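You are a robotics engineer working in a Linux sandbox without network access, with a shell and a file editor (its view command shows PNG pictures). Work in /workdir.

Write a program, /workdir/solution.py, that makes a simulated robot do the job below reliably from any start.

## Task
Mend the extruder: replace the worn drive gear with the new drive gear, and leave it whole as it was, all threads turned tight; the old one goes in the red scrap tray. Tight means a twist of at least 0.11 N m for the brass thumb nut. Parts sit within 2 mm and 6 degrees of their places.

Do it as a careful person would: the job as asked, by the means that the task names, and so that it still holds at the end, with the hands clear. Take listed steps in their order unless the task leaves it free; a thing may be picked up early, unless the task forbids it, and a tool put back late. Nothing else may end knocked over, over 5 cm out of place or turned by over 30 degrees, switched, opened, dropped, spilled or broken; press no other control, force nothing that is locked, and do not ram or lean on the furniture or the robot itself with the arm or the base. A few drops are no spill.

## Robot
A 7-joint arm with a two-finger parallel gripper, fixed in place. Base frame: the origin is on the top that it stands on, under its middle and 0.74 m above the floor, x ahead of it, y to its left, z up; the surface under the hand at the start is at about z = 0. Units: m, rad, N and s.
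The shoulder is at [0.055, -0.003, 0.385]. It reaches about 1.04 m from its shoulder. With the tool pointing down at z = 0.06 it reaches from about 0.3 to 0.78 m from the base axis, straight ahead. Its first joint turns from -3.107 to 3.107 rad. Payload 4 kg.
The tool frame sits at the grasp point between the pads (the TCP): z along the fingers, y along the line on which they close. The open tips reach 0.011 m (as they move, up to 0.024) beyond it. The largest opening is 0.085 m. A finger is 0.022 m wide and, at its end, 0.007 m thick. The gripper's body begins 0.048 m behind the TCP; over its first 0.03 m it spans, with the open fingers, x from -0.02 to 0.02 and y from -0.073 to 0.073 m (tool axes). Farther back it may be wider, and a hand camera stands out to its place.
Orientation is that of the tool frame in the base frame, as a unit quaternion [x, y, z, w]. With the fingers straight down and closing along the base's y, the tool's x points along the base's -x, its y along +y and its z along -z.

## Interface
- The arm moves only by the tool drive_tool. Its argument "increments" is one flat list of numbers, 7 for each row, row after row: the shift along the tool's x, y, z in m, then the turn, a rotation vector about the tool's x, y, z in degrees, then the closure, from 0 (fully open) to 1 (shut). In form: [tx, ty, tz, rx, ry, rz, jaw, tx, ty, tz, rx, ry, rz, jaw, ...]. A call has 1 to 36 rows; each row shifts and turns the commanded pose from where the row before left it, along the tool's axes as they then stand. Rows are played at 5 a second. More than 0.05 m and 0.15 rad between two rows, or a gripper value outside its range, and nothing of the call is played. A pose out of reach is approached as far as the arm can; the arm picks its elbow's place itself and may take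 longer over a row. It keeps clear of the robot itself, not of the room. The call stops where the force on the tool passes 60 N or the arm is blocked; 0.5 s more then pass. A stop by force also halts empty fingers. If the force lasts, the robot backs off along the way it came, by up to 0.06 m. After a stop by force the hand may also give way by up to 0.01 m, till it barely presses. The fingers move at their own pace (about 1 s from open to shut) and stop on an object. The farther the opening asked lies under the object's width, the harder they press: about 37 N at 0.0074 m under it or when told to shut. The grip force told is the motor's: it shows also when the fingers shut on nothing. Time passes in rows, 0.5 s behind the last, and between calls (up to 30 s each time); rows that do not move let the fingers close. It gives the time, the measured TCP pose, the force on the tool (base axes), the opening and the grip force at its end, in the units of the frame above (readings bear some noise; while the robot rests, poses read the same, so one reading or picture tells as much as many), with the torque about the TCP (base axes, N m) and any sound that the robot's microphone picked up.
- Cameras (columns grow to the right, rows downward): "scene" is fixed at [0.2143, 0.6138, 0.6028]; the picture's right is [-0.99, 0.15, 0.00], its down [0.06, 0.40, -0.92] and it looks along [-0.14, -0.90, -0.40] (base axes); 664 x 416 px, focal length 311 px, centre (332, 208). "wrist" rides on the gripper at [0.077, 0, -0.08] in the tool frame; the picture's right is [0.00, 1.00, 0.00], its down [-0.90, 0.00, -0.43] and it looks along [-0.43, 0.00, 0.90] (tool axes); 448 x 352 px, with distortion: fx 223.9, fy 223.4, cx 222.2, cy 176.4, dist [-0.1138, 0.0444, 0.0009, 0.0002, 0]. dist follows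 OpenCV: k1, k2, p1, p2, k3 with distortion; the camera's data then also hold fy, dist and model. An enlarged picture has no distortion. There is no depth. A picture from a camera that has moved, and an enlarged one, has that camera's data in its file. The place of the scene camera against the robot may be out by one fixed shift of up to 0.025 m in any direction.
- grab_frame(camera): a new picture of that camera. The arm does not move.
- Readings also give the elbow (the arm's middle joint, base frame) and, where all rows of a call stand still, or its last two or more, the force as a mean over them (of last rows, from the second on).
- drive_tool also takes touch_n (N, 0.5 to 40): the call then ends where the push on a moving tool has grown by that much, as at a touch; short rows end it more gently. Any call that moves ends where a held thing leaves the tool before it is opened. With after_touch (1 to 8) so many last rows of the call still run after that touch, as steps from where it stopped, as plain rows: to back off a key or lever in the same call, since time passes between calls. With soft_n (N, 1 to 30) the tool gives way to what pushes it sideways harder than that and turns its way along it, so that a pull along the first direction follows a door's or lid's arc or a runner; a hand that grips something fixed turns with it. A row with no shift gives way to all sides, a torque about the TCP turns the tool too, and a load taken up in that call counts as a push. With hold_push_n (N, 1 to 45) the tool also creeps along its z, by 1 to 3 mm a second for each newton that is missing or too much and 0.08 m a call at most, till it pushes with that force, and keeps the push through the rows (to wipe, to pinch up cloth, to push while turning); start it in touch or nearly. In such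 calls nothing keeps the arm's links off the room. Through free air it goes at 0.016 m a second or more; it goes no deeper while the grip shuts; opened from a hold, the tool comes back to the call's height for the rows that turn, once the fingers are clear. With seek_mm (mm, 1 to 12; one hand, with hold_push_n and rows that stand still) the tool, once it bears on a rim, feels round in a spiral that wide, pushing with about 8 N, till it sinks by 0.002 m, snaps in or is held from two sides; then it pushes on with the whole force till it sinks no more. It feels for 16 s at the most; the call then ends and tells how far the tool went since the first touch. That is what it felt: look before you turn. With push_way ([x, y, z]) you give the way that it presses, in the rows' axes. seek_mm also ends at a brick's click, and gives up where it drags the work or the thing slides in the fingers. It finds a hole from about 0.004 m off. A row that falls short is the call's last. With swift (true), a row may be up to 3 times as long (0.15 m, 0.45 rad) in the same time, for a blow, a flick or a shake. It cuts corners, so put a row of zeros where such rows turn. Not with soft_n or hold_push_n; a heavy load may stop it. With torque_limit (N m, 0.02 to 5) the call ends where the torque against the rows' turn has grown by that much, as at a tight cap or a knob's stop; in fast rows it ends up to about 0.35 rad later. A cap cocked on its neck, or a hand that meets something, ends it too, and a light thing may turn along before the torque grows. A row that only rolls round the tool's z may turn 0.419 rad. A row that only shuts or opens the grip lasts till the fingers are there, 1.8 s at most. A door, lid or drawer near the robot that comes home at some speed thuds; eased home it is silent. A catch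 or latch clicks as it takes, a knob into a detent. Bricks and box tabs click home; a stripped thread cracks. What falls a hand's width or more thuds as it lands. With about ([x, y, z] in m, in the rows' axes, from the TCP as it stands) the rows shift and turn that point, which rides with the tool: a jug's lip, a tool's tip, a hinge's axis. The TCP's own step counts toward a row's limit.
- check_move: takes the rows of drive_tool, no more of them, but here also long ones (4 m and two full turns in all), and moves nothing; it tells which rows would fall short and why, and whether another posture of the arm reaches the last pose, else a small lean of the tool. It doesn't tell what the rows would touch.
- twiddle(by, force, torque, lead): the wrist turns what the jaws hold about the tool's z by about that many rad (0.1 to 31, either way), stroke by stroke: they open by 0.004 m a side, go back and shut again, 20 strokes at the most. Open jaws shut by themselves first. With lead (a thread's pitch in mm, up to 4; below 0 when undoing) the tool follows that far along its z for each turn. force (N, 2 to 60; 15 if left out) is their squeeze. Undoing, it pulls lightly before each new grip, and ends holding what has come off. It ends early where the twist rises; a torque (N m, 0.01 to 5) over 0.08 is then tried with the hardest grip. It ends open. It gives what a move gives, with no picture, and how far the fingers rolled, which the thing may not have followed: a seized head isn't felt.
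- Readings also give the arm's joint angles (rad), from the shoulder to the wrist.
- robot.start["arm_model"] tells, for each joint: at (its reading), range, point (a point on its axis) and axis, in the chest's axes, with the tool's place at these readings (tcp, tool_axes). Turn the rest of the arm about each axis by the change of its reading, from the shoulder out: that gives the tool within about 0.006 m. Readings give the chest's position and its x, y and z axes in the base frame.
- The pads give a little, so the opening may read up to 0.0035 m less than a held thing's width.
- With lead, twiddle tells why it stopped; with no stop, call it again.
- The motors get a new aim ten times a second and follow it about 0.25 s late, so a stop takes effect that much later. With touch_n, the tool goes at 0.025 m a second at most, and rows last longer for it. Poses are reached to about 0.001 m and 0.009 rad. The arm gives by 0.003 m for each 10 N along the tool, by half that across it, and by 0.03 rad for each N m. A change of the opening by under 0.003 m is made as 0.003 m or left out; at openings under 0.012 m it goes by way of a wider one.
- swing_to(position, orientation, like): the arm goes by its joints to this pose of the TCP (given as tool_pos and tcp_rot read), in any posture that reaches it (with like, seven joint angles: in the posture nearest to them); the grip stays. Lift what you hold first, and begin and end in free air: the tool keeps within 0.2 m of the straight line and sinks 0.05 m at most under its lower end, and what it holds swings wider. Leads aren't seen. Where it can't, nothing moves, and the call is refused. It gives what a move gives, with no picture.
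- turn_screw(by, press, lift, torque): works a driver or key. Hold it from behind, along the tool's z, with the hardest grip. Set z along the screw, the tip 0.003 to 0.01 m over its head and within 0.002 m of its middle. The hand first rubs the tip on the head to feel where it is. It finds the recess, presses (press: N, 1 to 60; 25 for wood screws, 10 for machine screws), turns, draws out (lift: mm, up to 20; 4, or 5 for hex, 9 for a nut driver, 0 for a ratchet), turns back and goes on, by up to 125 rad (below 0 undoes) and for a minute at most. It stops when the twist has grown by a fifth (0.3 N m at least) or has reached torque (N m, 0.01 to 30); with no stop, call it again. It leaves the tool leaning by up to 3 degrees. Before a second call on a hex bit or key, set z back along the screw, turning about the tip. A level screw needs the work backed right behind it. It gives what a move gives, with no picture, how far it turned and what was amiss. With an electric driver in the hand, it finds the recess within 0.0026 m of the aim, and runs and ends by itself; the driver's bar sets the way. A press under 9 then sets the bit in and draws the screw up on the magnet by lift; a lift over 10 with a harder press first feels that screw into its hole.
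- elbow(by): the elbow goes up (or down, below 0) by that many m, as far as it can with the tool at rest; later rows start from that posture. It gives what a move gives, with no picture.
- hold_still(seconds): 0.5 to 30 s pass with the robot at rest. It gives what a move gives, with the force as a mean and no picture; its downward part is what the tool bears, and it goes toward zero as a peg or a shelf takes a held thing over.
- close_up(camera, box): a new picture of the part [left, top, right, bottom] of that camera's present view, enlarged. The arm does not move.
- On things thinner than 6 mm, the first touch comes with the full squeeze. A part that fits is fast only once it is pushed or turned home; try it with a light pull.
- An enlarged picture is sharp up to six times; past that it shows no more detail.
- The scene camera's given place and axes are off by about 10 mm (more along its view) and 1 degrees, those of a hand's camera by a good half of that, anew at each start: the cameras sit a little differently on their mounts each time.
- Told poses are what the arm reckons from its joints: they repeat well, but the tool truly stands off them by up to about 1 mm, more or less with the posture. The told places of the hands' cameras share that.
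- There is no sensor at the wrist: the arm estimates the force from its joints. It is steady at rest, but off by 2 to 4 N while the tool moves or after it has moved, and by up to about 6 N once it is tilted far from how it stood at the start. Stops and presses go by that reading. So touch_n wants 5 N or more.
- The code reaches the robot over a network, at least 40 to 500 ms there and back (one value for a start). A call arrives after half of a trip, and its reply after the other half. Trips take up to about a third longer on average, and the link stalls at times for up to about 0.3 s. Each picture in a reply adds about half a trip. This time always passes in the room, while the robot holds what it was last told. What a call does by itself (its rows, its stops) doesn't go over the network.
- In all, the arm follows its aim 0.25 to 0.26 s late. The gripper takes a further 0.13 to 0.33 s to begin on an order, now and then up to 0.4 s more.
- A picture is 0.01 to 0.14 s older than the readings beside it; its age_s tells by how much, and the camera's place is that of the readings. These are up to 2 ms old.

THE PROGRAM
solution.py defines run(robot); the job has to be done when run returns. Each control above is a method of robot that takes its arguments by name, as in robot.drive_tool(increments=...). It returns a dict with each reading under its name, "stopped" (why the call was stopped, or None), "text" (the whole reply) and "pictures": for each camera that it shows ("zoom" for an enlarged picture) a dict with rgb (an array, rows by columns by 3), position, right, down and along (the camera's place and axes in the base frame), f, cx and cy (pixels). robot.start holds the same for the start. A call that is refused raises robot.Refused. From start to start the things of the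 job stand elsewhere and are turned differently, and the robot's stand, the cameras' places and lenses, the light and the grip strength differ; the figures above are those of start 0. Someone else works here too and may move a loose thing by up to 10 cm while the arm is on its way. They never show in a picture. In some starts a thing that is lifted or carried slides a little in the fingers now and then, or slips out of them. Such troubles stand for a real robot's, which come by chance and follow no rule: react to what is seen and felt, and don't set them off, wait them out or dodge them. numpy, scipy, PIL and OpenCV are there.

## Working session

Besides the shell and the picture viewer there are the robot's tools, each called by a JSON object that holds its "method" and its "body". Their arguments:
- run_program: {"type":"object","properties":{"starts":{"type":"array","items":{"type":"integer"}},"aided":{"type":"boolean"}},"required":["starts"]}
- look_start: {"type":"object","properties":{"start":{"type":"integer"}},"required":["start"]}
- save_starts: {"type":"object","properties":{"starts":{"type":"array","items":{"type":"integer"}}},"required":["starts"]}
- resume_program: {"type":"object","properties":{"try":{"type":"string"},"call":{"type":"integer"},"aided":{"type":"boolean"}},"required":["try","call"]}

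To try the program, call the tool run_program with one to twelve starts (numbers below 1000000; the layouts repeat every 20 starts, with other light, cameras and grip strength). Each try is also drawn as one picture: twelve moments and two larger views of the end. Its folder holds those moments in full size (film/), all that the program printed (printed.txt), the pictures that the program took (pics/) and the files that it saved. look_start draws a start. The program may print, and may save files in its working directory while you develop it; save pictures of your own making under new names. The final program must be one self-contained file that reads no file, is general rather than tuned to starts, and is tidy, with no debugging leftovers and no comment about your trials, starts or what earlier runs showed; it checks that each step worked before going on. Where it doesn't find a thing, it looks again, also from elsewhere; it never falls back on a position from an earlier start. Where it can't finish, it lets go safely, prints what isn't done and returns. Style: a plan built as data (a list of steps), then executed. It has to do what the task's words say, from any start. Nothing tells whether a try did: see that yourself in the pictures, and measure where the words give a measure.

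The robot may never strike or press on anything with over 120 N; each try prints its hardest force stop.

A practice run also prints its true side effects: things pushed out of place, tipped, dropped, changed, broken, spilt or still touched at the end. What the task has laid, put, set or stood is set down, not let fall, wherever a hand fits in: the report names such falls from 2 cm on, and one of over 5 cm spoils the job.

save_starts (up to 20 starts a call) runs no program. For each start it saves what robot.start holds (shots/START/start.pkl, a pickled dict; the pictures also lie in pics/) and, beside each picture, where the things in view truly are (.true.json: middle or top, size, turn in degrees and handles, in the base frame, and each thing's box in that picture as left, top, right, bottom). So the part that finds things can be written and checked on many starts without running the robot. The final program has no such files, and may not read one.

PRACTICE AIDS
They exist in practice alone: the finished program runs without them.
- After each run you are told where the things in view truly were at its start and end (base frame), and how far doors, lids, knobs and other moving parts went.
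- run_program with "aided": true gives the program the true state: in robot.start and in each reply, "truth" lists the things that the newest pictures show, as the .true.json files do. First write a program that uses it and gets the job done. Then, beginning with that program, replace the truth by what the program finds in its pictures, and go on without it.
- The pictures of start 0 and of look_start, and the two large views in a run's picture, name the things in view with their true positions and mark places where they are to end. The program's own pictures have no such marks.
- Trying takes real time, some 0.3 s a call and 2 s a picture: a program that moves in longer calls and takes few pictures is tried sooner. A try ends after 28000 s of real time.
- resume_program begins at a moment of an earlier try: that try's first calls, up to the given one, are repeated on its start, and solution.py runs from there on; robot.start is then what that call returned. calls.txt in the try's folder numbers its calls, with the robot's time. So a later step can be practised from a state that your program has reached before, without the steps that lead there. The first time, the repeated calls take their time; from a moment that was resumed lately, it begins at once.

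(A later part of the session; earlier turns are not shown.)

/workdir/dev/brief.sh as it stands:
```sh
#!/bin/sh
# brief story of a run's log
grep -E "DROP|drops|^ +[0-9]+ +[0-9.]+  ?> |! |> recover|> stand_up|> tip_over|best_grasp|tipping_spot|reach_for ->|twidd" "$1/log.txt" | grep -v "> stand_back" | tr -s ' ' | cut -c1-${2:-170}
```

{"method": "run_program", "body": {"starts": [0,8,16,5,10,15,17,19], "aided": true}}

```text
start 0: the program ran to its end; ended at 983 s after 544 calls; force stops 0; side effects: none; picture: runs/018_start0/film.png
truly, at the start (base frame, m): new drive gear middle [0.348, -0.345, 0.007], turned 75.0 degrees; extruder heat sink middle [0.282, -0.43, 0.069], turned 90.0 degrees; extruder fan middle [0.282, -0.43, 0.079], turned 90.0 degrees; brass thumb nut middle [0.298, -0.446, 0.089], turned 90.0 degrees; brass thumb nut middle [0.266, -0.414, 0.089], turned 90.0 degrees; red scrap tray top [0.392, -0.57, 0.004], turned 90.0 degrees; leaflet middle [0.105, -0.35, 0.133], turned 91.0 degrees; red scrap tray middle [0.392, -0.57, 0.01], turned 90.0 degrees; nozzle case middle [0.377, -0.725, 0.025], turned 90.0 degrees; nozzle wire case middle [0.442, -0.75, 0.031], turned 90.0 degrees
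truly, at the end (base frame, m): extruder heat sink middle [0.282, -0.43, 0.069], turned 90.0 degrees; extruder fan middle [0.282, -0.43, 0.08], turned 180.0 degrees; brass thumb nut middle [0.298, -0.446, 0.089], turned -175.0 degrees; brass thumb nut middle [0.266, -0.414, 0.089], turned -125.0 degrees; worn drive gear middle [0.391, -0.571, 0.011], turned 90.0 degrees; red scrap tray top [0.392, -0.57, 0.004], turned 90.0 degrees; red scrap tray middle [0.392, -0.57, 0.01], turned 90.0 degrees; leaflet middle [0.105, -0.35, 0.133], turned 91.0 degrees; nozzle case middle [0.377, -0.725, 0.025], turned 90.0 degrees; nozzle wire case middle [0.442, -0.75, 0.031], turned 90.0 degrees
The extruder is mended.

start 8: the program ran to its end; ended at 1060 s after 564 calls; force stops 0; side effects: none; picture: runs/018_start8/film.png
truly, at the start (base frame, m): new drive gear middle [0.443, -0.357, 0.007], turned 88.0 degrees; extruder heat sink middle [0.282, -0.43, 0.069], turned 90.0 degrees; extruder fan middle [0.282, -0.43, 0.079], turned 90.0 degrees; red scrap tray top [0.392, -0.57, 0.004], turned 90.0 degrees
truly, at the end (base frame, m): extruder heat sink middle [0.282, -0.43, 0.069], turned 90.0 degrees; extruder fan middle [0.282, -0.43, 0.08], turned 90.0 degrees; brass thumb nut middle [0.297, -0.446, 0.089], turned -151.0 degrees; brass thumb nut middle [0.266, -0.415, 0.089], turned 167.0 degrees; worn drive gear middle [0.393, -0.572, 0.011], turned 90.0 degrees; red scrap tray top [0.392, -0.571, 0.004], turned 90.0 degrees; red scrap tray middle [0.392, -0.571, 0.01], turned 90.0 degrees; leaflet middle [0.122, -0.382, 0.133], turned 88.0 degrees; nozzle case middle [0.377, -0.725, 0.025], turned 90.0 degrees; nozzle wire case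 middle [0.442, -0.75, 0.031], turned 90.0 degrees
The extruder is mended.

start 16: the program ran to its end; ended at 975 s after 569 calls; force stops 0; side effects: none; picture: runs/018_start16/film.png
truly, at the start (base frame, m): extruder heat sink middle [0.317, 0.15, 0.069], turned -135.0 degrees; extruder fan middle [0.317, 0.15, 0.079], turned -135.0 degrees; brass thumb nut middle [0.317, 0.172, 0.089], turned -135.0 degrees; brass thumb nut middle [0.317, 0.128, 0.089], turned -135.0 degrees; red scrap tray top [0.338, 0.327, 0.004], turned -135.0 degrees; leaflet middle [0.403, -0.105, 0.133], turned -116.0 degrees
truly, at the end (base frame, m): extruder heat sink middle [0.316, 0.15, 0.069], turned -135.0 degrees; extruder fan middle [0.316, 0.149, 0.08], turned -135.0 degrees; brass thumb nut middle [0.317, 0.172, 0.089], turned 170.0 degrees; brass thumb nut middle [0.317, 0.128, 0.089], turned 71.0 degrees; worn drive gear middle [0.339, 0.328, 0.011], turned -135.0 degrees; red scrap tray top [0.338, 0.327, 0.004], turned -135.0 degrees; red scrap tray middle [0.338, 0.327, 0.01], turned -135.0 degrees; nozzle case middle [0.458, 0.426, 0.025], turned -135.0 degrees; leaflet middle [0.403, -0.105, 0.133], turned -116.0 degrees; nozzle wire case middle [0.43, 0.489, 0.031], turned -135.0 degrees
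The extruder is mended.

start 5: the program ran to its end; ended at 1009 s after 548 calls; force stops 0; side effects: none; picture: runs/018_start5/film.png
truly, at the start (base frame, m): new drive gear middle [0.441, -0.345, 0.007], turned 89.0 degrees; extruder heat sink middle [0.332, -0.43, 0.069], turned 90.0 degrees; extruder fan middle [0.332, -0.43, 0.079], turned 90.0 degrees; brass thumb nut middle [0.347, -0.446, 0.089], turned 90.0 degrees; brass thumb nut middle [0.316, -0.415, 0.089], turned 90.0 degrees; red scrap tray top [0.442, -0.57, 0.004], turned 90.0 degrees; leaflet middle [0.147, -0.348, 0.133], turned 101.0 degrees; red scrap tray middle [0.442, -0.57, 0.01], turned 90.0 degrees
truly, at the end (base frame, m): extruder heat sink middle [0.331, -0.431, 0.069], turned -90.0 degrees; extruder fan middle [0.332, -0.43, 0.08], turned 90.0 degrees; brass thumb nut middle [0.347, -0.446, 0.089], turned -166.0 degrees; brass thumb nut middle [0.316, -0.415, 0.089], turned 124.0 degrees; worn drive gear middle [0.442, -0.571, 0.011], turned 90.0 degrees; red scrap tray top [0.442, -0.57, 0.004], turned 90.0 degrees; red scrap tray middle [0.442, -0.57, 0.01], turned 90.0 degrees; leaflet middle [0.147, -0.348, 0.133], turned 101.0 degrees; nozzle case middle [0.427, -0.725, 0.025], turned 90.0 degrees; nozzle wire case middle [0.492, -0.75, 0.031], turned 90.0 degrees
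The extruder is mended.

start 10: the program ran to its end; ended at 1205 s after 618 calls; force stops 0; side effects: none; picture: runs/018_start10/film.png
truly, at the start (base frame, m): new drive gear middle [0.448, 0.384, 0.007], turned 173.0 degrees; extruder heat sink middle [0.43, 0.282, 0.069], turned -180.0 degrees; extruder fan middle [0.43, 0.282, 0.079], turned -180.0 degrees; brass thumb nut middle [0.446, 0.298, 0.089], turned -180.0 degrees; brass thumb nut middle [0.414, 0.266, 0.089], turned -180.0 degrees; red scrap tray top [0.57, 0.392, 0.004], turned 180.0 degrees; leaflet middle [0.41, 0.083, 0.133], turned -173.0 degrees; red scrap tray middle [0.57, 0.392, 0.01], turned 180.0 degrees; nozzle case middle [0.725, 0.377, 0.025], turned 180.0 degrees
truly, at the end (base frame, m): extruder heat sink middle [0.43, 0.282, 0.069], turned -179.0 degrees; extruder fan middle [0.43, 0.282, 0.079], turned 0.0 degrees; brass thumb nut middle [0.446, 0.298, 0.089], turned 119.0 degrees; brass thumb nut middle [0.414, 0.266, 0.089], turned -144.0 degrees; worn drive gear middle [0.572, 0.392, 0.011], turned 180.0 degrees; red scrap tray top [0.57, 0.392, 0.004], turned -180.0 degrees; red scrap tray middle [0.57, 0.392, 0.01], turned -180.0 degrees; leaflet middle [0.41, 0.083, 0.133], turned -173.0 degrees; nozzle case middle [0.725, 0.377, 0.025], turned 180.0 degrees; nozzle wire case middle [0.75, 0.442, 0.031], turned 180.0 degrees
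The extruder is mended.

start 15: the program ran to its end; ended at 1185 s after 626 calls; force stops 0; side effects: none; picture: runs/018_start15/film.png
truly, at the start (base frame, m): new drive gear middle [0.376, -0.425, 0.007], turned 111.0 degrees; extruder heat sink middle [0.282, -0.43, 0.069], turned 90.0 degrees; extruder fan middle [0.282, -0.43, 0.079], turned 90.0 degrees; brass thumb nut middle [0.298, -0.446, 0.089], turned 90.0 degrees; brass thumb nut middle [0.266, -0.414, 0.089], turned 90.0 degrees; red scrap tray top [0.392, -0.57, 0.004], turned 90.0 degrees; red scrap tray middle [0.392, -0.57, 0.01], turned 90.0 degrees; leaflet middle [0.078, -0.392, 0.133], turned 89.0 degrees; nozzle case middle [0.377, -0.725, 0.025], turned 90.0 degrees
truly, at the end (base frame, m): extruder heat sink middle [0.282, -0.43, 0.069], turned 89.0 degrees; extruder fan middle [0.282, -0.43, 0.08], turned 180.0 degrees; brass thumb nut middle [0.298, -0.446, 0.089], turned -124.0 degrees; brass thumb nut middle [0.266, -0.414, 0.089], turned -125.0 degrees; worn drive gear middle [0.392, -0.572, 0.011], turned 122.0 degrees; red scrap tray top [0.392, -0.571, 0.004], turned 90.0 degrees; red scrap tray middle [0.392, -0.571, 0.01], turned 90.0 degrees; leaflet middle [0.078, -0.392, 0.133], turned 89.0 degrees; nozzle case middle [0.377, -0.725, 0.025], turned 90.0 degrees; nozzle wire case middle [0.442, -0.75, 0.031], turned 90.0 degrees
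The extruder is mended.

start 17: the program ran to its end; ended at 1192 s after 616 calls; force stops 0; side effects: ext gear worn was dropped, not set down; picture: runs/018_start17/film.png
truly, at the start (base frame, m): new drive gear middle [0.443, -0.453, 0.007], turned 64.0 degrees; extruder heat sink middle [0.282, -0.43, 0.069], turned 90.0 degrees; extruder fan middle [0.282, -0.43, 0.079], turned 90.0 degrees; brass thumb nut middle [0.297, -0.446, 0.089], turned 90.0 degrees; brass thumb nut middle [0.266, -0.415, 0.089], turned 90.0 degrees; red scrap tray top [0.392, -0.57, 0.004], turned 90.0 degrees; leaflet middle [0.0, -0.367, 0.133], turned 110.0 degrees; red scrap tray middle [0.392, -0.57, 0.01], turned 90.0 degrees
truly, at the end (base frame, m): extruder heat sink middle [0.281, -0.43, 0.069], turned 90.0 degrees; extruder fan middle [0.281, -0.43, 0.08], turned 90.0 degrees; brass thumb nut middle [0.297, -0.446, 0.089], turned -125.0 degrees; brass thumb nut middle [0.266, -0.415, 0.089], turned -117.0 degrees; worn drive gear middle [0.372, -0.577, 0.011], turned 124.0 degrees; red scrap tray top [0.392, -0.573, 0.004], turned 89.0 degrees; red scrap tray middle [0.392, -0.573, 0.01], turned 89.0 degrees; nozzle case middle [0.377, -0.725, 0.025], turned 90.0 degrees; nozzle wire case middle [0.442, -0.75, 0.031], turned 90.0 degrees; leaflet middle [0.0, -0.367, 0.133], turned 110.0 degrees
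The extruder is mended.

start 19: the program ran to its end; ended at 1593 s after 987 calls; force stops 0; side effects: none; picture: runs/018_start19/film.png
truly, at the start (base frame, m): new drive gear middle [0.444, -0.434, 0.007], turned 78.0 degrees; extruder heat sink middle [0.282, -0.43, 0.069], turned 90.0 degrees; extruder fan middle [0.282, -0.43, 0.079], turned 90.0 degrees; brass thumb nut middle [0.297, -0.446, 0.089], turned 90.0 degrees; brass thumb nut middle [0.266, -0.415, 0.089], turned 90.0 degrees; red scrap tray top [0.392, -0.57, 0.004], turned 90.0 degrees; leaflet middle [0.086, -0.367, 0.133], turned 99.0 degrees; red scrap tray middle [0.392, -0.57, 0.01], turned 90.0 degrees; nozzle case middle [0.377, -0.725, 0.025], turned 90.0 degrees
truly, at the end (base frame, m): extruder heat sink middle [0.282, -0.43, 0.069], turned 90.0 degrees; extruder fan middle [0.282, -0.43, 0.08], turned 90.0 degrees; brass thumb nut middle [0.297, -0.446, 0.089], turned -123.0 degrees; brass thumb nut middle [0.266, -0.415, 0.089], turned -58.0 degrees; worn drive gear middle [0.392, -0.572, 0.011], turned 90.0 degrees; red scrap tray top [0.392, -0.57, 0.004], turned 90.0 degrees; red scrap tray middle [0.392, -0.57, 0.01], turned 90.0 degrees; leaflet middle [0.086, -0.367, 0.133], turned 99.0 degrees; nozzle case middle [0.377, -0.725, 0.025], turned 90.0 degrees; nozzle wire case middle [0.442, -0.75, 0.031], turned 90.0 degrees
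The extruder is mended.
```

```bash
cd /workdir; n=$(grep -n "DROP ('worn" runs/018_start17/log.txt | head -1 | cut -d: -f1); tail -n +$n runs/018_start17/log.txt | grep -v -E "stand_back|~swing|search|suspects" | cut -c1-190 | tr -s ' ' | head -70
```

```text
 229 470.7 DROP ('worn gear', False) [ 0. -0. 140.] [-138.6 -111.5 140. ] 4 5
 230 473.7 ~drive 11 p=[-137.5 -111. 140.5] y=180.2 F=[-0.7, 2.1, -2.5] Tz=-0.1 w=17.5 g=0.1 j3=0.28 ['heard: thud']
 230 473.7 ! scrap Slipped()
 230 473.7 > recover(worn gear)
 230 473.7 > is_seated(worn gear)
 231 475.8 ~drive 6 p=[ 0.9 -0.3 140.1] y=180.2 F=[0.1, -0.5, -0.8] Tz=-0.07 w=60.1 g=0.1 j3=0.26 
 232 475.8 = on_seat(worn gear, 0.002) -> None 
 233 479.1 ~drive 10 p=[ 0.5 -0.1 140.1] y=248.8 F=[0.0, -0.2, -2.2] Tz=0.0 w=60.1 g=0.1 j3=-0.08 
 234 479.1 = on_seat(worn gear, 0.002) -> None 
 234 479.1 = is_seated -> False 
 234 479.1 > scrap(worn gear)
 234 479.1 > pick_up_scrap(worn gear)
 234 479.1 > pick_up(worn gear)
 234 479.1 > find(worn gear, 0)
 235 481.4 ~drive 5 p=[ -0. -90.2 220.1] y=214.7 F=[-2.6, -1.0, -2.5] Tz=0.01 w=85.0 g=0.1 j3=0.09 
 237 482.4 frame new(-23,-161,14) sink(115,-59,11) fan(78,-138,10) nut(18,-108,9) nut(-43,-96,9) worn(-144,-90,18/180) tray(-140,-110,20)
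 240 482.4 = look_at(worn gear, [-143.7 -87.6 0. ], 0.01172, (GEAR,GEAR_ON_SIDE,GEAR_INVERTED)) -> True 
 240 482.4 now GEAR_INVERTED <[-145.1 -88.5 14. ] -89.8 s1.29> true worn [-143.9 -89.7 18. ] yaw 35 tilt 180
 240 482.4 = find -> . 
 241 482.4 = in_reach([-145.1 -88.5 0. ], 3.665, (0)) -> True 
 241 482.4 = best_grasp(worn gear, ., ()) -> (3.665,0) 
 241 482.4 > reach_for(worn gear, 3.665, 0)
 242 489.0 ~drive 6 p=[-144.7 -88.6 139.8] y=210.1 F=[-1.1, 1.4, -0.9] Tz=-0.11 w=31.2 g=0.2 j3=0.11 
 243 489.0 = look_at(worn gear, [-145.1 -88.5 0. ], 0.012, (GEAR_INVERTED)) -> True 
 243 489.0 now GEAR_INVERTED <[-144. -89.1 17.5] -89.8 s1.24> true worn [-143.9 -89.7 18. ] yaw 35 tilt 180
 244 493.9 ~drive 4 ['touch_n'] p=[-143.6 -89. 54.1] y=210.1 F=[-0.1, 2.0, -0.9] Tz=0.03 w=25.4 g=0.1 j3=0.10 
 245 493.9 = look_at(worn gear, [-144. -89.1 3.5], 0.005, (GEAR_INVERTED)) -> True 
 245 493.9 now GEAR_INVERTED <[-144. -88.8 17.8] -89.8 s1.04> true worn [-143.9 -89.7 18. ] yaw 35 tilt 180
 246 495.4 ~drive 1 p=[-143.7 -89. 54.3] y=210.1 F=[0.0, 2.1, -0.8] Tz=0.02 w=25.4 g=0.1 j3=0.10 
 247 497.4 ~drive 7 ['touch_n'] p=[-144.5 -89.6 43.8] y=210.1 F=[0.6, 0.0, 0.2] Tz=0.0 w=25.4 g=0.0 j3=0.10 ['stopped in row 6: the force on the tool changed by as much a']
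 247 497.4 = reach_for -> False 
 247 497.4 > find(worn gear, 0)
 248 499.3 ~drive 5 p=[-143.9 -88.6 139.7] y=210.1 F=[-0.5, 1.0, -1.3] Tz=-0.11 w=25.4 g=0.2 j3=0.11 
 249 501.1 ~drive 5 p=[ 0.5 -89.9 220.1] y=215.2 F=[-0.9, 0.2, -0.4] Tz=-0.01 w=84.6 g=0.0 j3=0.10 
 251 502.1 frame new(-23,-161,14) sink(115,-59,11) fan(78,-138,10) nut(18,-108,9) nut(-43,-96,9) worn(-145,-90,18/180) tray(-141,-111,20)
 254 502.1 = look_at(worn gear, [-144. -88.8 3.8], 0.01172, (GEAR,GEAR_ON_SIDE,GEAR_INVERTED)) -> True 
 254 502.1 now GEAR_INVERTED <[-145. -89.6 17.8] -89.8 s1.28> true worn [-144.9 -89.7 18. ] yaw 35 tilt 180
 254 502.1 = find -> . 
 255 502.1 = in_reach([-145. -89.6 3.8], 4.189, (0)) -> True 
 255 502.1 = best_grasp(worn gear, ., (3.665)) -> (4.189,0) 
 255 502.1 > reach_for(worn gear, 4.189, 0)
 256 508.5 ~drive 6 p=[-145.3 -88.9 139.7] y=239.9 F=[-0.7, 0.1, -1.7] Tz=-0.08 w=31.2 g=0.1 j3=-0.00 
 257 508.5 = look_at(worn gear, [-145. -89.6 3.8], 0.012, (GEAR_INVERTED)) -> True 
 257 508.5 now GEAR_INVERTED <[-145. -89.5 17.8] -89.8 s1.23> true worn [-144.9 -89.7 18. ] yaw 35 tilt 180
 258 513.4 ~drive 4 ['touch_n'] p=[-144.9 -89.6 55. ] y=239.9 F=[-1.4, 0.5, -1.2] Tz=0.05 w=25.4 g=0.0 j3=0.00 
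 259 513.4 = look_at(worn gear, [-145. -89.5 3.8], 0.005, (GEAR_INVERTED)) -> True 
 259 513.4 now GEAR_INVERTED <[-145.1 -89.5 17.7] -89.8 s1.01> true worn [-144.9 -89.7 18. ] yaw 35 tilt 180
 260 514.9 ~drive 1 p=[-144.9 -89.6 55. ] y=239.9 F=[-1.4, 0.5, -1.2] Tz=0.05 w=25.4 g=0.1 j3=0.00 
 261 516.8 ~drive 7 ['touch_n'] p=[-146. -90.4 43.8] y=239.9 F=[-1.0, -0.3, 1.0] Tz=-0.08 w=25.4 g=0.8 j3=0.00 ['stopped in row 6: the force on the tool changed by as much a']
 261 516.8 = reach_for -> False 
 261 516.8 > find(worn gear, 1)
 262 518.5 ~drive 5 p=[-145. -89.6 139.5] y=239.9 F=[-1.6, -0.9, -2.6] Tz=-0.09 w=25.4 g=0.1 j3=0.00 
 263 520.7 ~drive 6 p=[ 39.8 -99.8 239.8] y=270.2 F=[0.9, -1.7, -1.5] Tz=-0.03 w=85.0 g=0.1 j3=-0.14 
 265 522.0 frame new(-23,-161,14) sink(115,-59,11) fan(78,-138,10) nut(18,-108,9) nut(-43,-96,9) worn(-146,-90,18/180) tray(-141,-111,20)
 268 522.0 = look_at(worn gear, [-145.1 -89.5 3.7], 0.01172, (GEAR,GEAR_ON_SIDE,GEAR_INVERTED)) -> True 
 268 522.0 now GEAR_INVERTED <[-144.9 -89.7 17.7] -89.8 s1.27> true worn [-145.9 -89.7 18. ] yaw 35 tilt 180
 268 522.0 = find -> . 
 269 522.0 = in_reach([-144.9 -89.7 3.7], 3.142, (0)) -> True 
 269 522.0 = best_grasp(worn gear, ., (3.665,4.189)) -> (3.142,0) 
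 269 522.0 > reach_for(worn gear, 3.142, 0)
 270 528.9 ~drive 13 p=[-145.4 -90. 139.8] y=180.0 F=[-1.6, -0.7, 0.4] Tz=-0.05 w=30.8 g=0.0 j3=0.37 
 271 528.9 = look_at(worn gear, [-144.9 -89.7 3.7], 0.012, (GEAR_INVERTED)) -> True 
 271 528.9 now GEAR_INVERTED <[-145.7 -90. 16.7] -89.8 s1.22> true worn [-145.9 -89.7 18. ] yaw 35 tilt 180
 272 533.9 ~drive 4 ['touch_n'] p=[-145.9 -90. 54.1] y=180.1 F=[-1.5, -1.0, -0.3] Tz=-0.03 w=25.0 g=0.0 j3=0.34 
 273 533.9 = look_at(worn gear, [-145.7 -90. 2.7], 0.005, (GEAR_INVERTED)) -> True 
 273 533.9 now GEAR_INVERTED <[-145.2 -89.8 17.1] -89.8 s1.02> true worn [-145.9 -89.7 18. ] yaw 35 tilt 180
 274 535.4 ~drive 1 p=[-146. -90.1 54.3] y=180.1 F=[-1.5, -1.0, -0.3] Tz=-0.03 w=25.0 g=0.0 j3=0.34 
 275 537.3 ~drive 7 ['touch_n'] p=[-145.5 -89.7 43.6] y=180.1 F=[-0.7, -0.4, 1.0] Tz=0.0 w=25.0 g=0.1 j3=0.34 ['stopped in row 6: the force on the tool changed by as much a']
 275 537.3 = reach_for -> False 
 275 537.3 > find(worn gear, 1)
```

```bash
cd /workdir && dev/brief.sh runs/018_start19 120 | head -70
```

```text
 0 0.0 drops {('heat sink', True), ('fan', False), ('rear nut', True)}
 0 0.0 > find_extruder()
 11 12.4 > calibrate()
 27 32.1 > find(new gear)
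 31 36.7 > take_off(front nut)
 63 155.2 > take_off(rear nut)
 95 271.6 > take_off(fan)
 107 285.4 DROP ('fan', False) [ 0. 0. 140.] [102. -96. 140.] 0 4
 108 288.1 ! park Slipped()
 108 288.1 ! take_off Slipped()
 108 288.1 > recover(fan)
 118 296.1 = best_grasp(fan, ., ()) -> (5.274,0) 
 126 310.9 = reach_for -> True 
 139 329.6 > stand_up(fan)
 150 336.1 = best_grasp(fan, ., ()) -> (3.144,0) 
 159 348.4 = reach_for -> True 
 166 355.0 = tipping_spot(fan, .) -> ([ 84.1 -150. 0. ],3.316) 
 171 364.8 > tip_over(FAN_INVERTED, [ 84.1 -150. 0. ], 3.316, 0.005, 0.02)
 180 384.7 > tip_over(FAN_INVERTED, [ 84.1 -150. 0. ], 3.316, 0.02, 0.005)
 194 407.2 > take_off(fan)
 194 407.2 > take_off(heat sink)
 212 433.2 > scrap(worn gear)
 230 456.8 > put_on(new gear)
 235 460.1 = best_grasp(new gear, ., ()) -> (3.84,0) 
 244 470.6 = reach_for -> True 
 256 487.1 > put_on(heat sink)
 261 490.1 = best_grasp(heat sink, ., ()) -> (3.931,0) 
 269 503.6 = reach_for -> True 
 272 508.6 DROP ('heat sink', True) [102.3 -65.5 140. ] [ 0.4 -0.1 140. ] 3 4
 273 511.2 ! insert Slipped()
 273 511.2 ! put_on Slipped()
 273 511.2 > recover(heat sink)
 283 519.4 = best_grasp(heat sink, ., ()) -> (4.341,0) 
 292 536.7 = reach_for -> True 
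 297 544.0 ! stand_back Slipped()
 297 544.0 ! park Slipped()
 297 544.0 ! recover Slipped()
 297 544.0 > recover(heat sink)
 309 553.0 = best_grasp(heat sink, ., ()) -> (5.223,0) 
 317 574.9 = reach_for -> True 
 330 593.6 > stand_up(heat sink)
 341 602.2 = best_grasp(heat sink, ., ()) -> (3.923,0) 
 349 614.6 = reach_for -> True 
 356 622.0 = tipping_spot(heat sink, .) -> ([ 174.1 -155.9 0. ],2.618) 
 361 632.9 > tip_over(SINK_INVERTED, [ 174.1 -155.9 0. ], 2.618, 0.0055, 0.02)
 370 651.5 > tip_over(SINK_INVERTED, [ 174.1 -155.9 0. ], 2.618, 0.02, 0.0055)
 384 674.6 > put_on(heat sink)
 390 680.8 = best_grasp(heat sink, ., ()) -> (4.191,0) 
 399 695.9 = reach_for -> True 
 411 715.1 > put_on(fan)
 417 718.2 = best_grasp(fan, ., ()) -> (3.319,0) 
 425 728.8 = reach_for -> True 
 437 748.8 > screw_on(rear nut)
 442 751.7 = best_grasp(rear nut, ., ()) -> (3.84,0) 
 450 761.1 = reach_for -> True 
 453 765.5 DROP ('rear nut', True) [ 34.8 -102.4 140. ] [ 15.5 15.2 140. ] 0 3
 454 768.0 ! insert Slipped()
 454 768.0 ! put_on Slipped()
 454 768.0 ! screw_on Slipped()
 454 768.0 > recover(rear nut)
 464 775.8 = best_grasp(rear nut, ., ()) -> (4.014,0) 
 473 790.0 = reach_for -> True 
 486 806.5 > stand_up(rear nut)
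 491 809.0 > screw_on(rear nut)
 497 812.5 = best_grasp(rear nut, ., ()) -> (3.84,0) 
 505 822.8 = reach_for -> True 
 509 828.3 ! insert Slipped()
 509 828.3 ! put_on Slipped()
 509 828.3 ! screw_on Slipped()
 509 828.3 > recover(rear nut)
```

```bash
cd /workdir && awk '$1>=275 && $1<=330' runs/018_start17/log.txt | grep -E "best_grasp|reach_for ->|touch_n|take\(|frame|pick_up_scrap" | cut -c1-190 | tr -s ' ' | head -30; dev/brief.sh runs/018_start19 120 | tail -n +70 | grep -v "! " | head -60
```

```text
 275 537.3 ~drive 7 ['touch_n'] p=[-145.5 -89.7 43.6] y=180.1 F=[-0.7, -0.4, 1.0] Tz=0.0 w=25.0 g=0.1 j3=0.34 ['stopped in row 6: the force on the tool changed by as much a']
 275 537.3 = reach_for -> False 
 279 543.2 frame new(-23,-161,14) sink(115,-59,11) fan(78,-138,10) nut(18,-108,9) nut(-43,-96,9) worn(-147,-91,18/180) tray(-142,-112,20)
 283 543.2 = best_grasp(worn gear, ., (3.665,4.189,3.142)) -> (4.712,0) 
 286 554.5 ~drive 4 ['touch_n'] p=[-147. -89.9 53.3] y=270.2 F=[-3.2, -0.6, -1.4] Tz=-0.06 w=24.6 g=0.1 j3=-0.01 
 289 557.8 ~drive 7 ['touch_n'] p=[-147.5 -90.2 43.9] y=270.2 F=[-3.5, -1.0, -0.4] Tz=-0.04 w=24.6 g=0.0 j3=-0.00 ['stopped in row 5: the force on the tool changed by as much a']
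 289 557.8 = reach_for -> False 
 293 563.7 frame new(-23,-161,14) sink(115,-59,11) fan(78,-138,10) nut(18,-108,9) nut(-43,-96,9) worn(-147,-91,18/180) tray(-142,-111,20)
 297 563.7 = best_grasp(worn gear, ., (3.665,4.189,3.142,4.712)) -> (2.618,0) 
 300 574.9 ~drive 4 ['touch_n'] p=[-147. -90. 54.4] y=150.1 F=[-2.8, 1.0, 0.9] Tz=0.07 w=24.6 g=0.0 j3=0.41 
 303 578.4 ~drive 7 ['touch_n'] p=[-147.6 -90.1 43.8] y=150.1 F=[-2.2, 1.1, -0.9] Tz=0.08 w=24.6 g=0.2 j3=0.41 ['stopped in row 6: the force on the tool changed by as much a']
 303 578.4 = reach_for -> False 
 307 582.6 frame new(-23,-161,14) sink(115,-59,11) fan(78,-138,10) nut(18,-108,9) nut(-43,-96,9) worn(-147,-91,18/180) tray(-143,-112,20)
 311 582.6 = best_grasp(worn gear, ., (3.665,4.189,3.142,4.712,2.618)) -> (5.236,0) 
 314 595.9 ~drive 4 ['touch_n'] p=[-146.4 -90.6 54. ] y=300.1 F=[-1.1, 0.1, -0.2] Tz=0.1 w=25.0 g=0.1 j3=-0.12 
 317 599.3 ~drive 7 ['touch_n'] p=[-147.5 -91.1 43.8] y=300.1 F=[-0.9, -1.3, 0.4] Tz=0.0 w=25.0 g=0.2 j3=-0.12 ['stopped in row 6: the force on the tool changed by as much a']
 317 599.3 = reach_for -> False 
 317 599.3 = pick_up_scrap -> False 
 321 605.3 frame new(-23,-161,14) sink(115,-59,11) fan(78,-138,10) nut(18,-108,9) nut(-43,-96,9) worn(-147,-91,18/180) tray(-143,-111,20)
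 323 605.3 = best_grasp(new gear, ., ()) -> (3.665,0) 
 329 615.0 ~drive 7 ['touch_n'] p=[ -22.6 -161.3 29.3] y=209.8 F=[-1.2, -1.5, 1.1] Tz=0.15 w=21.8 g=0.1 j3=0.12 
 509 828.3 > recover(rear nut)
 520 837.3 = best_grasp(rear nut, ., ()) -> (3.086,0) 
 528 850.7 = reach_for -> True 
 541 867.9 > stand_up(rear nut)
 554 875.6 = best_grasp(rear nut, ., ()) -> (3.152,0) 
 562 886.1 = reach_for -> False 
 569 891.0 = best_grasp(rear nut, ., (3.152)) -> (3.16,0) 
 573 897.0 = reach_for -> False 
 582 903.8 = best_grasp(rear nut, ., (3.152,3.16)) -> (4.717,0) 
 591 916.8 = reach_for -> True 
 598 924.3 = tipping_spot(rear nut, .) -> ([ 30. -102. 0.],3.316) 
 603 933.9 > tip_over(NUT_ON_EDGE, [ 30. -102. 0.], 3.316, 0.009, 0.0045)
 622 950.7 = best_grasp(rear nut, ., ()) -> (3.32,0) 
 631 964.3 = reach_for -> True 
 638 970.8 = tipping_spot(rear nut, .) -> ([ 30. -102. 0.],3.316) 
 643 980.5 > tip_over(NUT_ON_EDGE, [ 30. -102. 0.], 3.316, 0.009, 0.0045)
 660 995.9 = best_grasp(rear nut, ., ()) -> (3.319,0) 
 669 1007.6 = reach_for -> True 
 676 1013.8 = tipping_spot(rear nut, .) -> ([ 30. -102. 0.],3.316) 
 681 1023.6 > tip_over(NUT_ON_EDGE, [ 30. -102. 0.], 3.316, 0.009, 0.0045)
 700 1041.6 = best_grasp(rear nut, ., ()) -> (3.307,0) 
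 709 1055.1 = reach_for -> True 
 716 1061.3 = tipping_spot(rear nut, .) -> ([ 30. -102. 0.],3.316) 
 721 1071.1 > tip_over(NUT_ON_EDGE, [ 30. -102. 0.], 3.316, 0.009, 0.0045)
 738 1086.8 = best_grasp(rear nut, ., ()) -> (3.317,0) 
 747 1098.7 = reach_for -> True 
 752 1104.9 > recover(rear nut)
 762 1112.4 = best_grasp(rear nut, ., ()) -> (3.84,0) 
 771 1127.5 = reach_for -> True 
 784 1144.2 > stand_up(rear nut)
 789 1146.8 > screw_on(rear nut)
 795 1150.2 = best_grasp(rear nut, ., ()) -> (3.84,0) 
 803 1160.5 = reach_for -> True 
 838 1200.1 = tipping_spot(rear nut, .) -> ([ 30. -102. 0.],3.316) 
 843 1209.8 > tip_over(NUT, [ 30. -102. 0.], 3.316, 0.0045, 0.009)
 852 1228.7 > tip_over(NUT, [ 30. -102. 0.], 3.316, 0.009, 0.0045)
 861 1248.2 > stand_up(rear nut)
 872 1254.1 = best_grasp(rear nut, ., ()) -> (2.967,0) 
 881 1265.8 = reach_for -> True 
 917 1398.3 > screw_on(front nut)
 923 1402.8 = best_grasp(front nut, ., ()) -> (3.665,0) 
 931 1412.4 = reach_for -> True 
 967 1545.2 > tighten(rear nut)
 974 1564.9 ~twidd 0 p=[ 16. 15.3 110. ] y=255.9 F=[-0.3, -1.0, 0.8] Tz=0.11 w=26.4 g=0.1 j3=-0.12 ['fingers rolled: 0.0
 974 1564.9 > tighten(front nut)
 981 1586.9 ~twidd 0 p=[-15.2 -15.3 109.8] y=252.9 F=[-0.3, -1.0, 0.3] Tz=0.16 w=27.6 g=0.1 j3=-0.14 ['fingers rolled: 0
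 981 1586.9 > inspect()
 986 1590.8 > withdraw()
```

```bash
cd /workdir && awk '$1>=545 && $1<=660' runs/018_start19/log.txt | grep -v -E "stand_back|~swing|suspects|in_reach|= look_at|> find|= find" | cut -c1-175 | tr -s ' ' | head -130
```

```text
 545 870.5 search NUT <[ 33.8 -100.7 15.9] -7.1 s0.23>
 546 870.5 search NUT_ON_EDGE <[ 32.1 -101.4 29.5] 1.3 s0.80>
 547 870.5 search NUT <[ 35.9 -99.2 10.3] -6.2 s0.21>
 548 870.5 search NUT_ON_EDGE <[ 32.6 -101.3 28.2] 1.0 s0.80>
 548 870.5 now NUT_ON_EDGE <[ 36.1 -100.1 18. ] 1.0 s0.80> true nut [ 36.6 -100.1 20. ] yaw 90 tilt 90
 548 870.5 > pick_up(rear nut)
 549 874.8 ~drive 1 p=[ -0.2 -90.2 220. ] y=214.9 F=[-0.8, -2.1, 0.0] Tz=0.1 w=85.2 g=0.0 j3=0.11 
 551 875.6 frame sink(1,0,75) fan(1,0,85) nut(-17,-108,9) nut(37,-100,20/90) worn(-141,-110,18) tray(-139,-110,20)
 552 875.6 search NUT <[ 34.8 -100.4 12.3] 11.2 s0.23>
 553 875.6 search NUT_ON_EDGE <[ 32.4 -101.2 28.7] 0.6 s0.81>
 553 875.6 now NUT_ON_EDGE <[ 36.1 -99.9 18. ] 0.6 s0.81> true nut [ 36.6 -100.1 20. ] yaw 90 tilt 90
 554 875.6 = best_grasp(rear nut, ., ()) -> (3.152,0) 
 554 875.6 > reach_for(rear nut, 3.152, 0)
 555 879.3 ~drive 6 p=[ 35.7 -99.9 140.4] y=180.4 F=[-0.4, -1.0, 1.3] Tz=0.2 w=36.4 g=0.0 j3=0.25 
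 556 879.3 search NUT_ON_EDGE <[ 34.6 -100.2 21.9] 0.9 s0.71>
 556 879.3 now NUT_ON_EDGE <[ 36.1 -100.2 18. ] 0.9 s0.71> true nut [ 36.6 -100.1 20. ] yaw 90 tilt 90
 557 881.6 ~drive 4 p=[ 36.1 -99.6 51.5] y=180.4 F=[0.9, -1.1, -1.0] Tz=0.18 w=30.4 g=0.0 j3=0.20 
 558 881.6 search NUT_ON_EDGE <[ 38.5 -100.5 14.8] -0.4 s0.64>
 558 881.6 now NUT_ON_EDGE <[ 36.4 -100.5 18. ] -0.4 s0.64> true nut [ 36.6 -100.1 20. ] yaw 90 tilt 90
 559 883.0 ~drive 1 p=[ 36. -100.5 52.5] y=180.4 F=[0.4, -0.8, -1.3] Tz=0.16 w=30.4 g=0.1 j3=0.20 
 560 885.1 ~drive 7 ['touch_n'] p=[ 36.5 -100.5 27.3] y=180.4 F=[1.1, -0.4, 0.6] Tz=0.16 w=30.4 g=0.0 j3=0.19 
 561 886.1 ~drive 2 p=[ 36.4 -100.6 27.5] y=180.4 F=[1.1, -0.5, 0.7] Tz=0.16 w=30.4 g=0.1 j3=0.19 
 562 886.1 search NUT_ON_EDGE <[ 40.1 -99.6 12.7] -0.3 s0.67>
 562 886.1 = reach_for -> False 
 563 888.5 ~drive 6 p=[ 36.7 -100.5 140.1] y=180.5 F=[0.4, -1.6, -0.2] Tz=0.2 w=30.4 g=0.0 j3=0.26 
 564 890.2 ~drive 5 p=[ -0.4 -90.2 220.5] y=215.3 F=[0.9, -0.5, -1.1] Tz=0.05 w=84.8 g=0.1 j3=0.12 
 566 891.0 frame sink(1,0,75) fan(1,0,85) nut(-17,-108,9) nut(37,-100,20/90) worn(-141,-110,18) tray(-139,-110,20)
 567 891.0 search NUT <[ 34.6 -100.4 13.2] -5.9 s0.22>
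 568 891.0 search NUT_ON_EDGE <[ 32.5 -101.2 28.7] 1.1 s0.78>
 568 891.0 now NUT_ON_EDGE <[ 36.2 -100. 18. ] 1.1 s0.78> true nut [ 36.6 -100.1 20. ] yaw 90 tilt 90
 569 891.0 = best_grasp(rear nut, ., (3.152)) -> (3.16,0) 
 569 891.0 > reach_for(rear nut, 3.16, 0)
 570 894.8 ~drive 6 p=[ 36.5 -100.2 139.8] y=181.2 F=[-0.6, -0.8, -0.2] Tz=0.12 w=35.5 g=0.0 j3=0.26 
 571 894.8 search NUT_ON_EDGE <[ 35.6 -100.7 19.4] -0.3 s0.72>
 571 894.8 now NUT_ON_EDGE <[ 36.1 -100.7 18. ] -0.3 s0.72> true nut [ 36.6 -100.1 20. ] yaw 90 tilt 90
 572 897.0 ~drive 4 p=[ 35.7 -100.6 52.1] y=181.2 F=[0.0, -1.3, 1.0] Tz=0.21 w=29.5 g=0.0 j3=0.21 
 573 897.0 search NUT_ON_EDGE <[ 39.8 -99.6 12.4] -0.4 s0.62>
 573 897.0 = reach_for -> False 
 574 899.3 ~drive 5 p=[ 36.1 -100.1 140.5] y=181.2 F=[0.8, 0.2, 1.8] Tz=0.01 w=29.5 g=0.0 j3=0.24 
 575 902.5 ~drive 12 p=[ 39.7 -99.9 240.1] y=269.9 F=[0.5, -0.2, 0.2] Tz=0.07 w=85.2 g=0.0 j3=-0.15 
 577 903.8 frame sink(1,0,75) fan(1,0,85) nut(-17,-108,9) nut(37,-100,20/90) worn(-141,-110,18) tray(-139,-110,20)
 578 903.8 search NUT <[ 33.4 -103.1 9.1] 10.2 s0.24>
 579 903.8 search NUT_ON_EDGE <[ 36.5 -103.2 30.8] -0.5 s0.92>
 580 903.8 search NUT <[ 39.1 -105.2 14.8] 2.1 s0.24>
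 581 903.8 search NUT_ON_EDGE <[ 36.5 -103.7 24.1] 0.3 s0.84>
 581 903.8 now NUT_ON_EDGE <[ 36.4 -102.3 18. ] 0.3 s0.84> true nut [ 36.6 -100.1 20. ] yaw 90 tilt 90
 582 903.8 = best_grasp(rear nut, ., (3.152,3.16)) -> (4.717,0) 
 582 903.8 > reach_for(rear nut, 4.717, 0)
 583 908.8 ~drive 4 p=[ 36.4 -102.3 139.8] y=270.1 F=[1.2, -2.1, 0.9] Tz=0.21 w=27.1 g=0.1 j3=-0.01 
 584 908.8 search NUT_ON_EDGE <[ 36.1 -100.6 19.5] -0.1 s0.87>
 584 908.8 now NUT_ON_EDGE <[ 36.1 -100. 18. ] -0.1 s0.87> true nut [ 36.6 -100.1 20. ] yaw 90 tilt 90
 585 911.0 ~drive 4 p=[ 35.8 -99.8 52.6] y=270.1 F=[0.3, -1.8, -0.2] Tz=0.21 w=21.1 g=0.0 j3=-0.01 
 586 911.0 search NUT_ON_EDGE <[ 36.3 -101.7 19.2] 0.0 s1.08>
 586 911.0 now NUT_ON_EDGE <[ 36.3 -100.9 18. ] 0.0 s1.08> true nut [ 36.6 -100.1 20. ] yaw 90 tilt 90
 587 912.4 ~drive 1 p=[ 36. -101.3 52.8] y=270.1 F=[-0.5, -1.5, -0.6] Tz=0.19 w=21.1 g=0.0 j3=-0.01 
 588 914.4 ~drive 7 ['touch_n'] p=[ 36. -101.1 27.2] y=270.1 F=[-0.9, -1.5, 1.2] Tz=0.25 w=21.1 g=0.1 j3=-0.01 
 589 915.5 ~drive 2 p=[ 35.9 -101.2 27.5] y=270.1 F=[-0.9, -1.5, 1.1] Tz=0.24 w=21.1 g=0.1 j3=-0.01 
 590 915.5 search NUT_ON_EDGE <[ 36.4 -101.5 17.9] 0.6 s0.94>
 590 915.5 now NUT_ON_EDGE <[ 36.4 -101.6 18. ] 0.6 s0.94> true nut [ 36.6 -100.1 20. ] yaw 90 tilt 90
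 591 916.8 ~drive 1 p=[ 35.9 -101.1 27.4] y=270.1 F=[-0.9, -1.6, 1.1] Tz=0.23 w=21.1 g=0.2 j3=-0.01 
 591 916.8 = reach_for -> True 
 592 918.5 ~drive 2 p=[ 37.2 -101. 27.4] y=270.1 F=[0.7, -1.1, 1.3] Tz=0.22 w=9.2 g=41.7 j3=-0.01 
 593 918.5 search NUT_ON_EDGE <[ 36.7 -101.6 19.4] 0.7 s0.89>
 593 918.5 = take(rear nut, <[ 36.4 -101.6 18. ] 0.6 s0.94>) -> True 
 593 918.5 hold [-0.5 0.5 9.4] lean 0.1 <[ 36.7 -100.5 18. ] 0.7 s0.00> true nut [ 37.6 -100.1 20. ] yaw 90 tilt 90
 593 918.5 hold [-0.5 0.5 9.4] lean 0.1 <[ 36.7 -100.5 18. ] 0.7 s0.00> true nut [ 37.6 -100.1 20. ] yaw 90 tilt 90
 593 918.5 > turn_over(rear nut, 1)
 594 920.8 ~drive 6 p=[ 36.1 -101.8 140. ] y=270.1 F=[0.6, -0.7, -0.1] Tz=0.12 w=9.2 g=42.0 j3=-0.01 
 595 923.0 ~drive 7 p=[ 0.1 -90.3 220.4] y=215.1 F=[-0.3, 0.5, -0.3] Tz=-0.02 w=8.9 g=41.9 j3=0.26 
 597 924.3 frame sink(1,0,75) fan(1,0,85) nut(-17,-108,9) nut(1,-89,212/90) worn(-141,-110,18) tray(-139,-110,20)
 598 924.3 = tipping_spot(rear nut, .) -> ([ 30. -102. 0.],3.316) 
 599 926.5 ~drive 5 p=[ 30. -102. 140.1] y=190.0 F=[0.3, -1.9, 0.8] Tz=0.26 w=8.9 g=41.5 j3=0.21 
 599 926.5 > set_down(rear nut, [ 30. -102. 0.], 3.316)
 600 928.0 ~drive 4 p=[ 28.8 -102.4 41.5] y=190.0 F=[0.3, -1.4, 0.1] Tz=0.25 w=8.9 g=41.8 j3=0.17 
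 601 930.6 ~drive 14 ['touch_n'] p=[ 29.3 -101.9 27.3] y=190.0 F=[0.1, 0.1, 1.7] Tz=0.33 w=8.9 g=41.7 j3=0.16 ['stopped in row 10: the force on the tool changed by as
 602 932.1 ~drive 2 p=[ 29.3 -102. 27.3] y=190.0 F=[0.4, -0.1, 1.2] Tz=0.35 w=25.6 g=0.1 j3=0.16 
 603 933.9 ~drive 6 p=[ 29.8 -102.3 140.1] y=190.0 F=[-0.9, -1.1, 1.3] Tz=0.07 w=25.6 g=0.1 j3=0.22 
 603 933.9 > tip_over(NUT_ON_EDGE, [ 30. -102. 0.], 3.316, 0.009, 0.0045)
 604 935.5 ~drive 4 p=[ 18.7 -103.8 51.1] y=190.1 F=[1.0, -0.5, -0.9] Tz=0.25 w=28.8 g=0.1 j3=0.12 
 605 938.0 ~drive 9 ['touch_n'] p=[ 18.5 -104.2 27.6] y=190.0 F=[0.9, -0.5, 1.1] Tz=0.31 w=28.8 g=0.1 j3=0.12 
 606 939.8 ~drive 2 p=[ 18.7 -104.2 27.4] y=190.0 F=[1.0, -0.4, 1.1] Tz=0.31 w=8.9 g=42.2 j3=0.12 
 607 941.5 ~drive 2 p=[ 18.7 -104.2 27.4] y=190.0 F=[1.0, -0.2, 1.1] Tz=0.32 w=28.3 g=0.1 j3=0.12 
 608 942.5 ~drive 2 p=[ 18.2 -104.1 63. ] y=190.0 F=[1.5, -1.7, 0.4] Tz=0.16 w=28.3 g=0.1 j3=0.12 
 609 944.1 ~drive 4 p=[ 30.1 -101.9 140.1] y=189.9 F=[1.4, 0.6, 1.3] Tz=0.11 w=28.3 g=0.0 j3=0.22 
 610 946.1 ~drive 4 p=[ -0.4 -89.7 219.7] y=215.0 F=[0.0, -1.0, 0.3] Tz=0.09 w=85.2 g=0.2 j3=0.13 
 612 947.0 frame sink(1,0,75) fan(1,0,85) nut(-17,-108,9) nut(31,-102,20/90) worn(-141,-110,18) tray(-139,-110,20)
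 613 947.0 search NUT <[ 26.5 -99.6 8.1] -81.9 s0.27>
 614 947.0 search NUT_ON_EDGE <[ 27.7 -102.6 22.5] -79.2 s0.80>
 614 947.0 now NUT_ON_EDGE <[ 29.2 -102.1 18. ] -79.2 s0.80> true nut [ 30.6 -102.1 20. ] yaw 10 tilt 90
 614 947.0 > pick_up(rear nut)
 615 949.9 ~drive 1 p=[ -0.4 -89.7 219.6] y=214.9 F=[0.0, -1.0, 0.3] Tz=0.1 w=85.2 g=0.1 j3=0.13 
 617 950.7 frame sink(1,0,75) fan(1,0,85) nut(-17,-108,9) nut(31,-102,20/90) worn(-141,-110,18) tray(-139,-110,20)
 618 950.7 search NUT <[ 25.8 -100.2 10.6] -82.8 s0.26>
 619 950.7 search NUT_ON_EDGE <[ 24.5 -103.5 29.4] -79.1 s0.87>
 620 950.7 search NUT <[ 24.3 -99.4 1.8] -80.8 s0.27>
 621 950.7 search NUT_ON_EDGE <[ 27. -103. 28.1] -79.8 s0.85>
 621 950.7 now NUT_ON_EDGE <[ 30.2 -101.9 18. ] -79.8 s0.85> true nut [ 30.6 -102.1 20. ] yaw 10 tilt 90
 622 950.7 = best_grasp(rear nut, ., ()) -> (3.32,0) 
 622 950.7 > reach_for(rear nut, 3.32, 0)
 623 956.1 ~drive 5 p=[ 30.4 -102. 140. ] y=190.2 F=[1.0, 0.3, 0.4] Tz=0.21 w=27.1 g=0.0 j3=0.22 
 624 956.1 search NUT_ON_EDGE <[ 28. -102.3 21.9] -79.4 s0.89>
 624 956.1 now NUT_ON_EDGE <[ 29.4 -102.1 18. ] -79.4 s0.89> true nut [ 30.6 -102.1 20. ] yaw 10 tilt 90
 625 958.4 ~drive 4 p=[ 29.5 -102.3 51.6] y=190.2 F=[0.2, -1.2, 1.0] Tz=0.28 w=21.1 g=0.0 j3=0.18 
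 626 958.4 search NUT_ON_EDGE <[ 27.5 -102.6 18.8] -79.9 s0.99>
 626 958.4 now NUT_ON_EDGE <[ 28. -102.5 18. ] -79.9 s0.99> true nut [ 30.6 -102.1 20. ] yaw 10 tilt 90
 627 959.8 ~drive 1 p=[ 28.1 -102.4 52.4] y=190.2 F=[1.0, -0.7, 0.5] Tz=0.19 w=21.1 g=0.1 j3=0.18 
 628 961.9 ~drive 7 ['touch_n'] p=[ 27.8 -102.4 27.1] y=190.2 F=[1.5, -0.3, 0.3] Tz=0.29 w=21.1 g=0.1 j3=0.17 
 629 962.9 ~drive 2 p=[ 27.9 -102.3 27.1] y=190.2 F=[1.5, -0.3, 0.4] Tz=0.3 w=21.1 g=0.1 j3=0.17 
 630 962.9 search NUT_ON_EDGE <[ 30.5 -101.8 16.2] -78.4 s0.98>
 630 962.9 now NUT_ON_EDGE <[ 29. -102.1 18. ] -78.4 s0.98> true nut [ 30.6 -102.1 20. ] yaw 10 tilt 90
 631 964.3 ~drive 1 p=[ 29. -102.9 27. ] y=190.2 F=[0.2, -0.6, 1.5] Tz=0.24 w=21.1 g=0.0 j3=0.17 
 631 964.3 = reach_for -> True 
 632 966.0 ~drive 2 p=[ 29. -103. 27.2] y=190.2 F=[0.3, -0.6, 1.7] Tz=0.26 w=8.9 g=41.6 j3=0.17 
 633 966.0 search NUT_ON_EDGE <[ 31.8 -102.5 14.7] -79.3 s0.93>
 633 966.0 = take(rear nut, <[ 29. -102.1 18. ] -78.4 s0.98>) -> True 
 633 966.0 hold [-0.1 -0.1 9.2] lean -0.2 <[ 29.2 -103. 18. ] -79.3 s0.00> true nut [ 30.6 -103.1 20. ] yaw 10 tilt 90
 633 966.0 hold [-0.1 -0.1 9.2] lean -0.2 <[ 29.2 -103. 18. ] -79.3 s0.00> true nut [ 30.6 -103.1 20. ] yaw 10 tilt 90
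 633 966.0 > turn_over(rear nut, 1)
 634 968.3 ~drive 6 p=[ 28.7 -102.2 140.3] y=190.2 F=[0.5, -0.3, 0.1] Tz=0.16 w=8.9 g=41.8 j3=0.20 
 635 969.9 ~drive 4 p=[ -0.4 -89.9 220.4] y=214.9 F=[1.5, -0.9, 1.1] Tz=0.08 w=8.9 g=41.9 j3=0.11 
 637 970.8 frame sink(1,0,75) fan(1,0,85) nut(-17,-108,9) nut(2,-89,212/90) worn(-141,-110,18) tray(-139,-110,20)
 638 970.8 = tipping_spot(rear nut, .) -> ([ 30. -102. 0.],3.316) 
 639 972.9 ~drive 5 p=[ 30. -101.5 139.8] y=190.0 F=[0.1, -2.2, 1.5] Tz=0.14 w=8.9 g=42.3 j3=0.21 
 639 972.9 > set_down(rear nut, [ 30. -102. 0.], 3.316)
 640 974.4 ~drive 4 p=[ 30. -102.1 41.3] y=190.0 F=[-0.9, -1.7, 1.3] Tz=0.18 w=8.9 g=42.1 j3=0.17 
 641 977.0 ~drive 13 ['touch_n'] p=[ 29.7 -101.7 27.1] y=190.0 F=[0.0, 0.2, 1.1] Tz=0.19 w=8.9 g=41.8 j3=0.16 ['stopped in row 10: the force on the tool changed by as
 642 978.5 ~drive 2 p=[ 29.7 -101.8 27. ] y=190.0 F=[0.3, 0.2, 1.0] Tz=0.21 w=25.6 g=0.1 j3=0.16 
 643 980.5 ~drive 6 p=[ 29.8 -101.8 140.2] y=190.0 F=[-0.4, -2.7, 0.5] Tz=0.02 w=25.6 g=0.0 j3=0.22 
 643 980.5 > tip_over(NUT_ON_EDGE, [ 30. -102. 0.], 3.316, 0.009, 0.0045)
 644 982.0 ~drive 4 p=[ 18. -104.2 52.8] y=190.0 F=[0.4, -2.5, -0.6] Tz=0.13 w=28.8 g=0.0 j3=0.12 
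```

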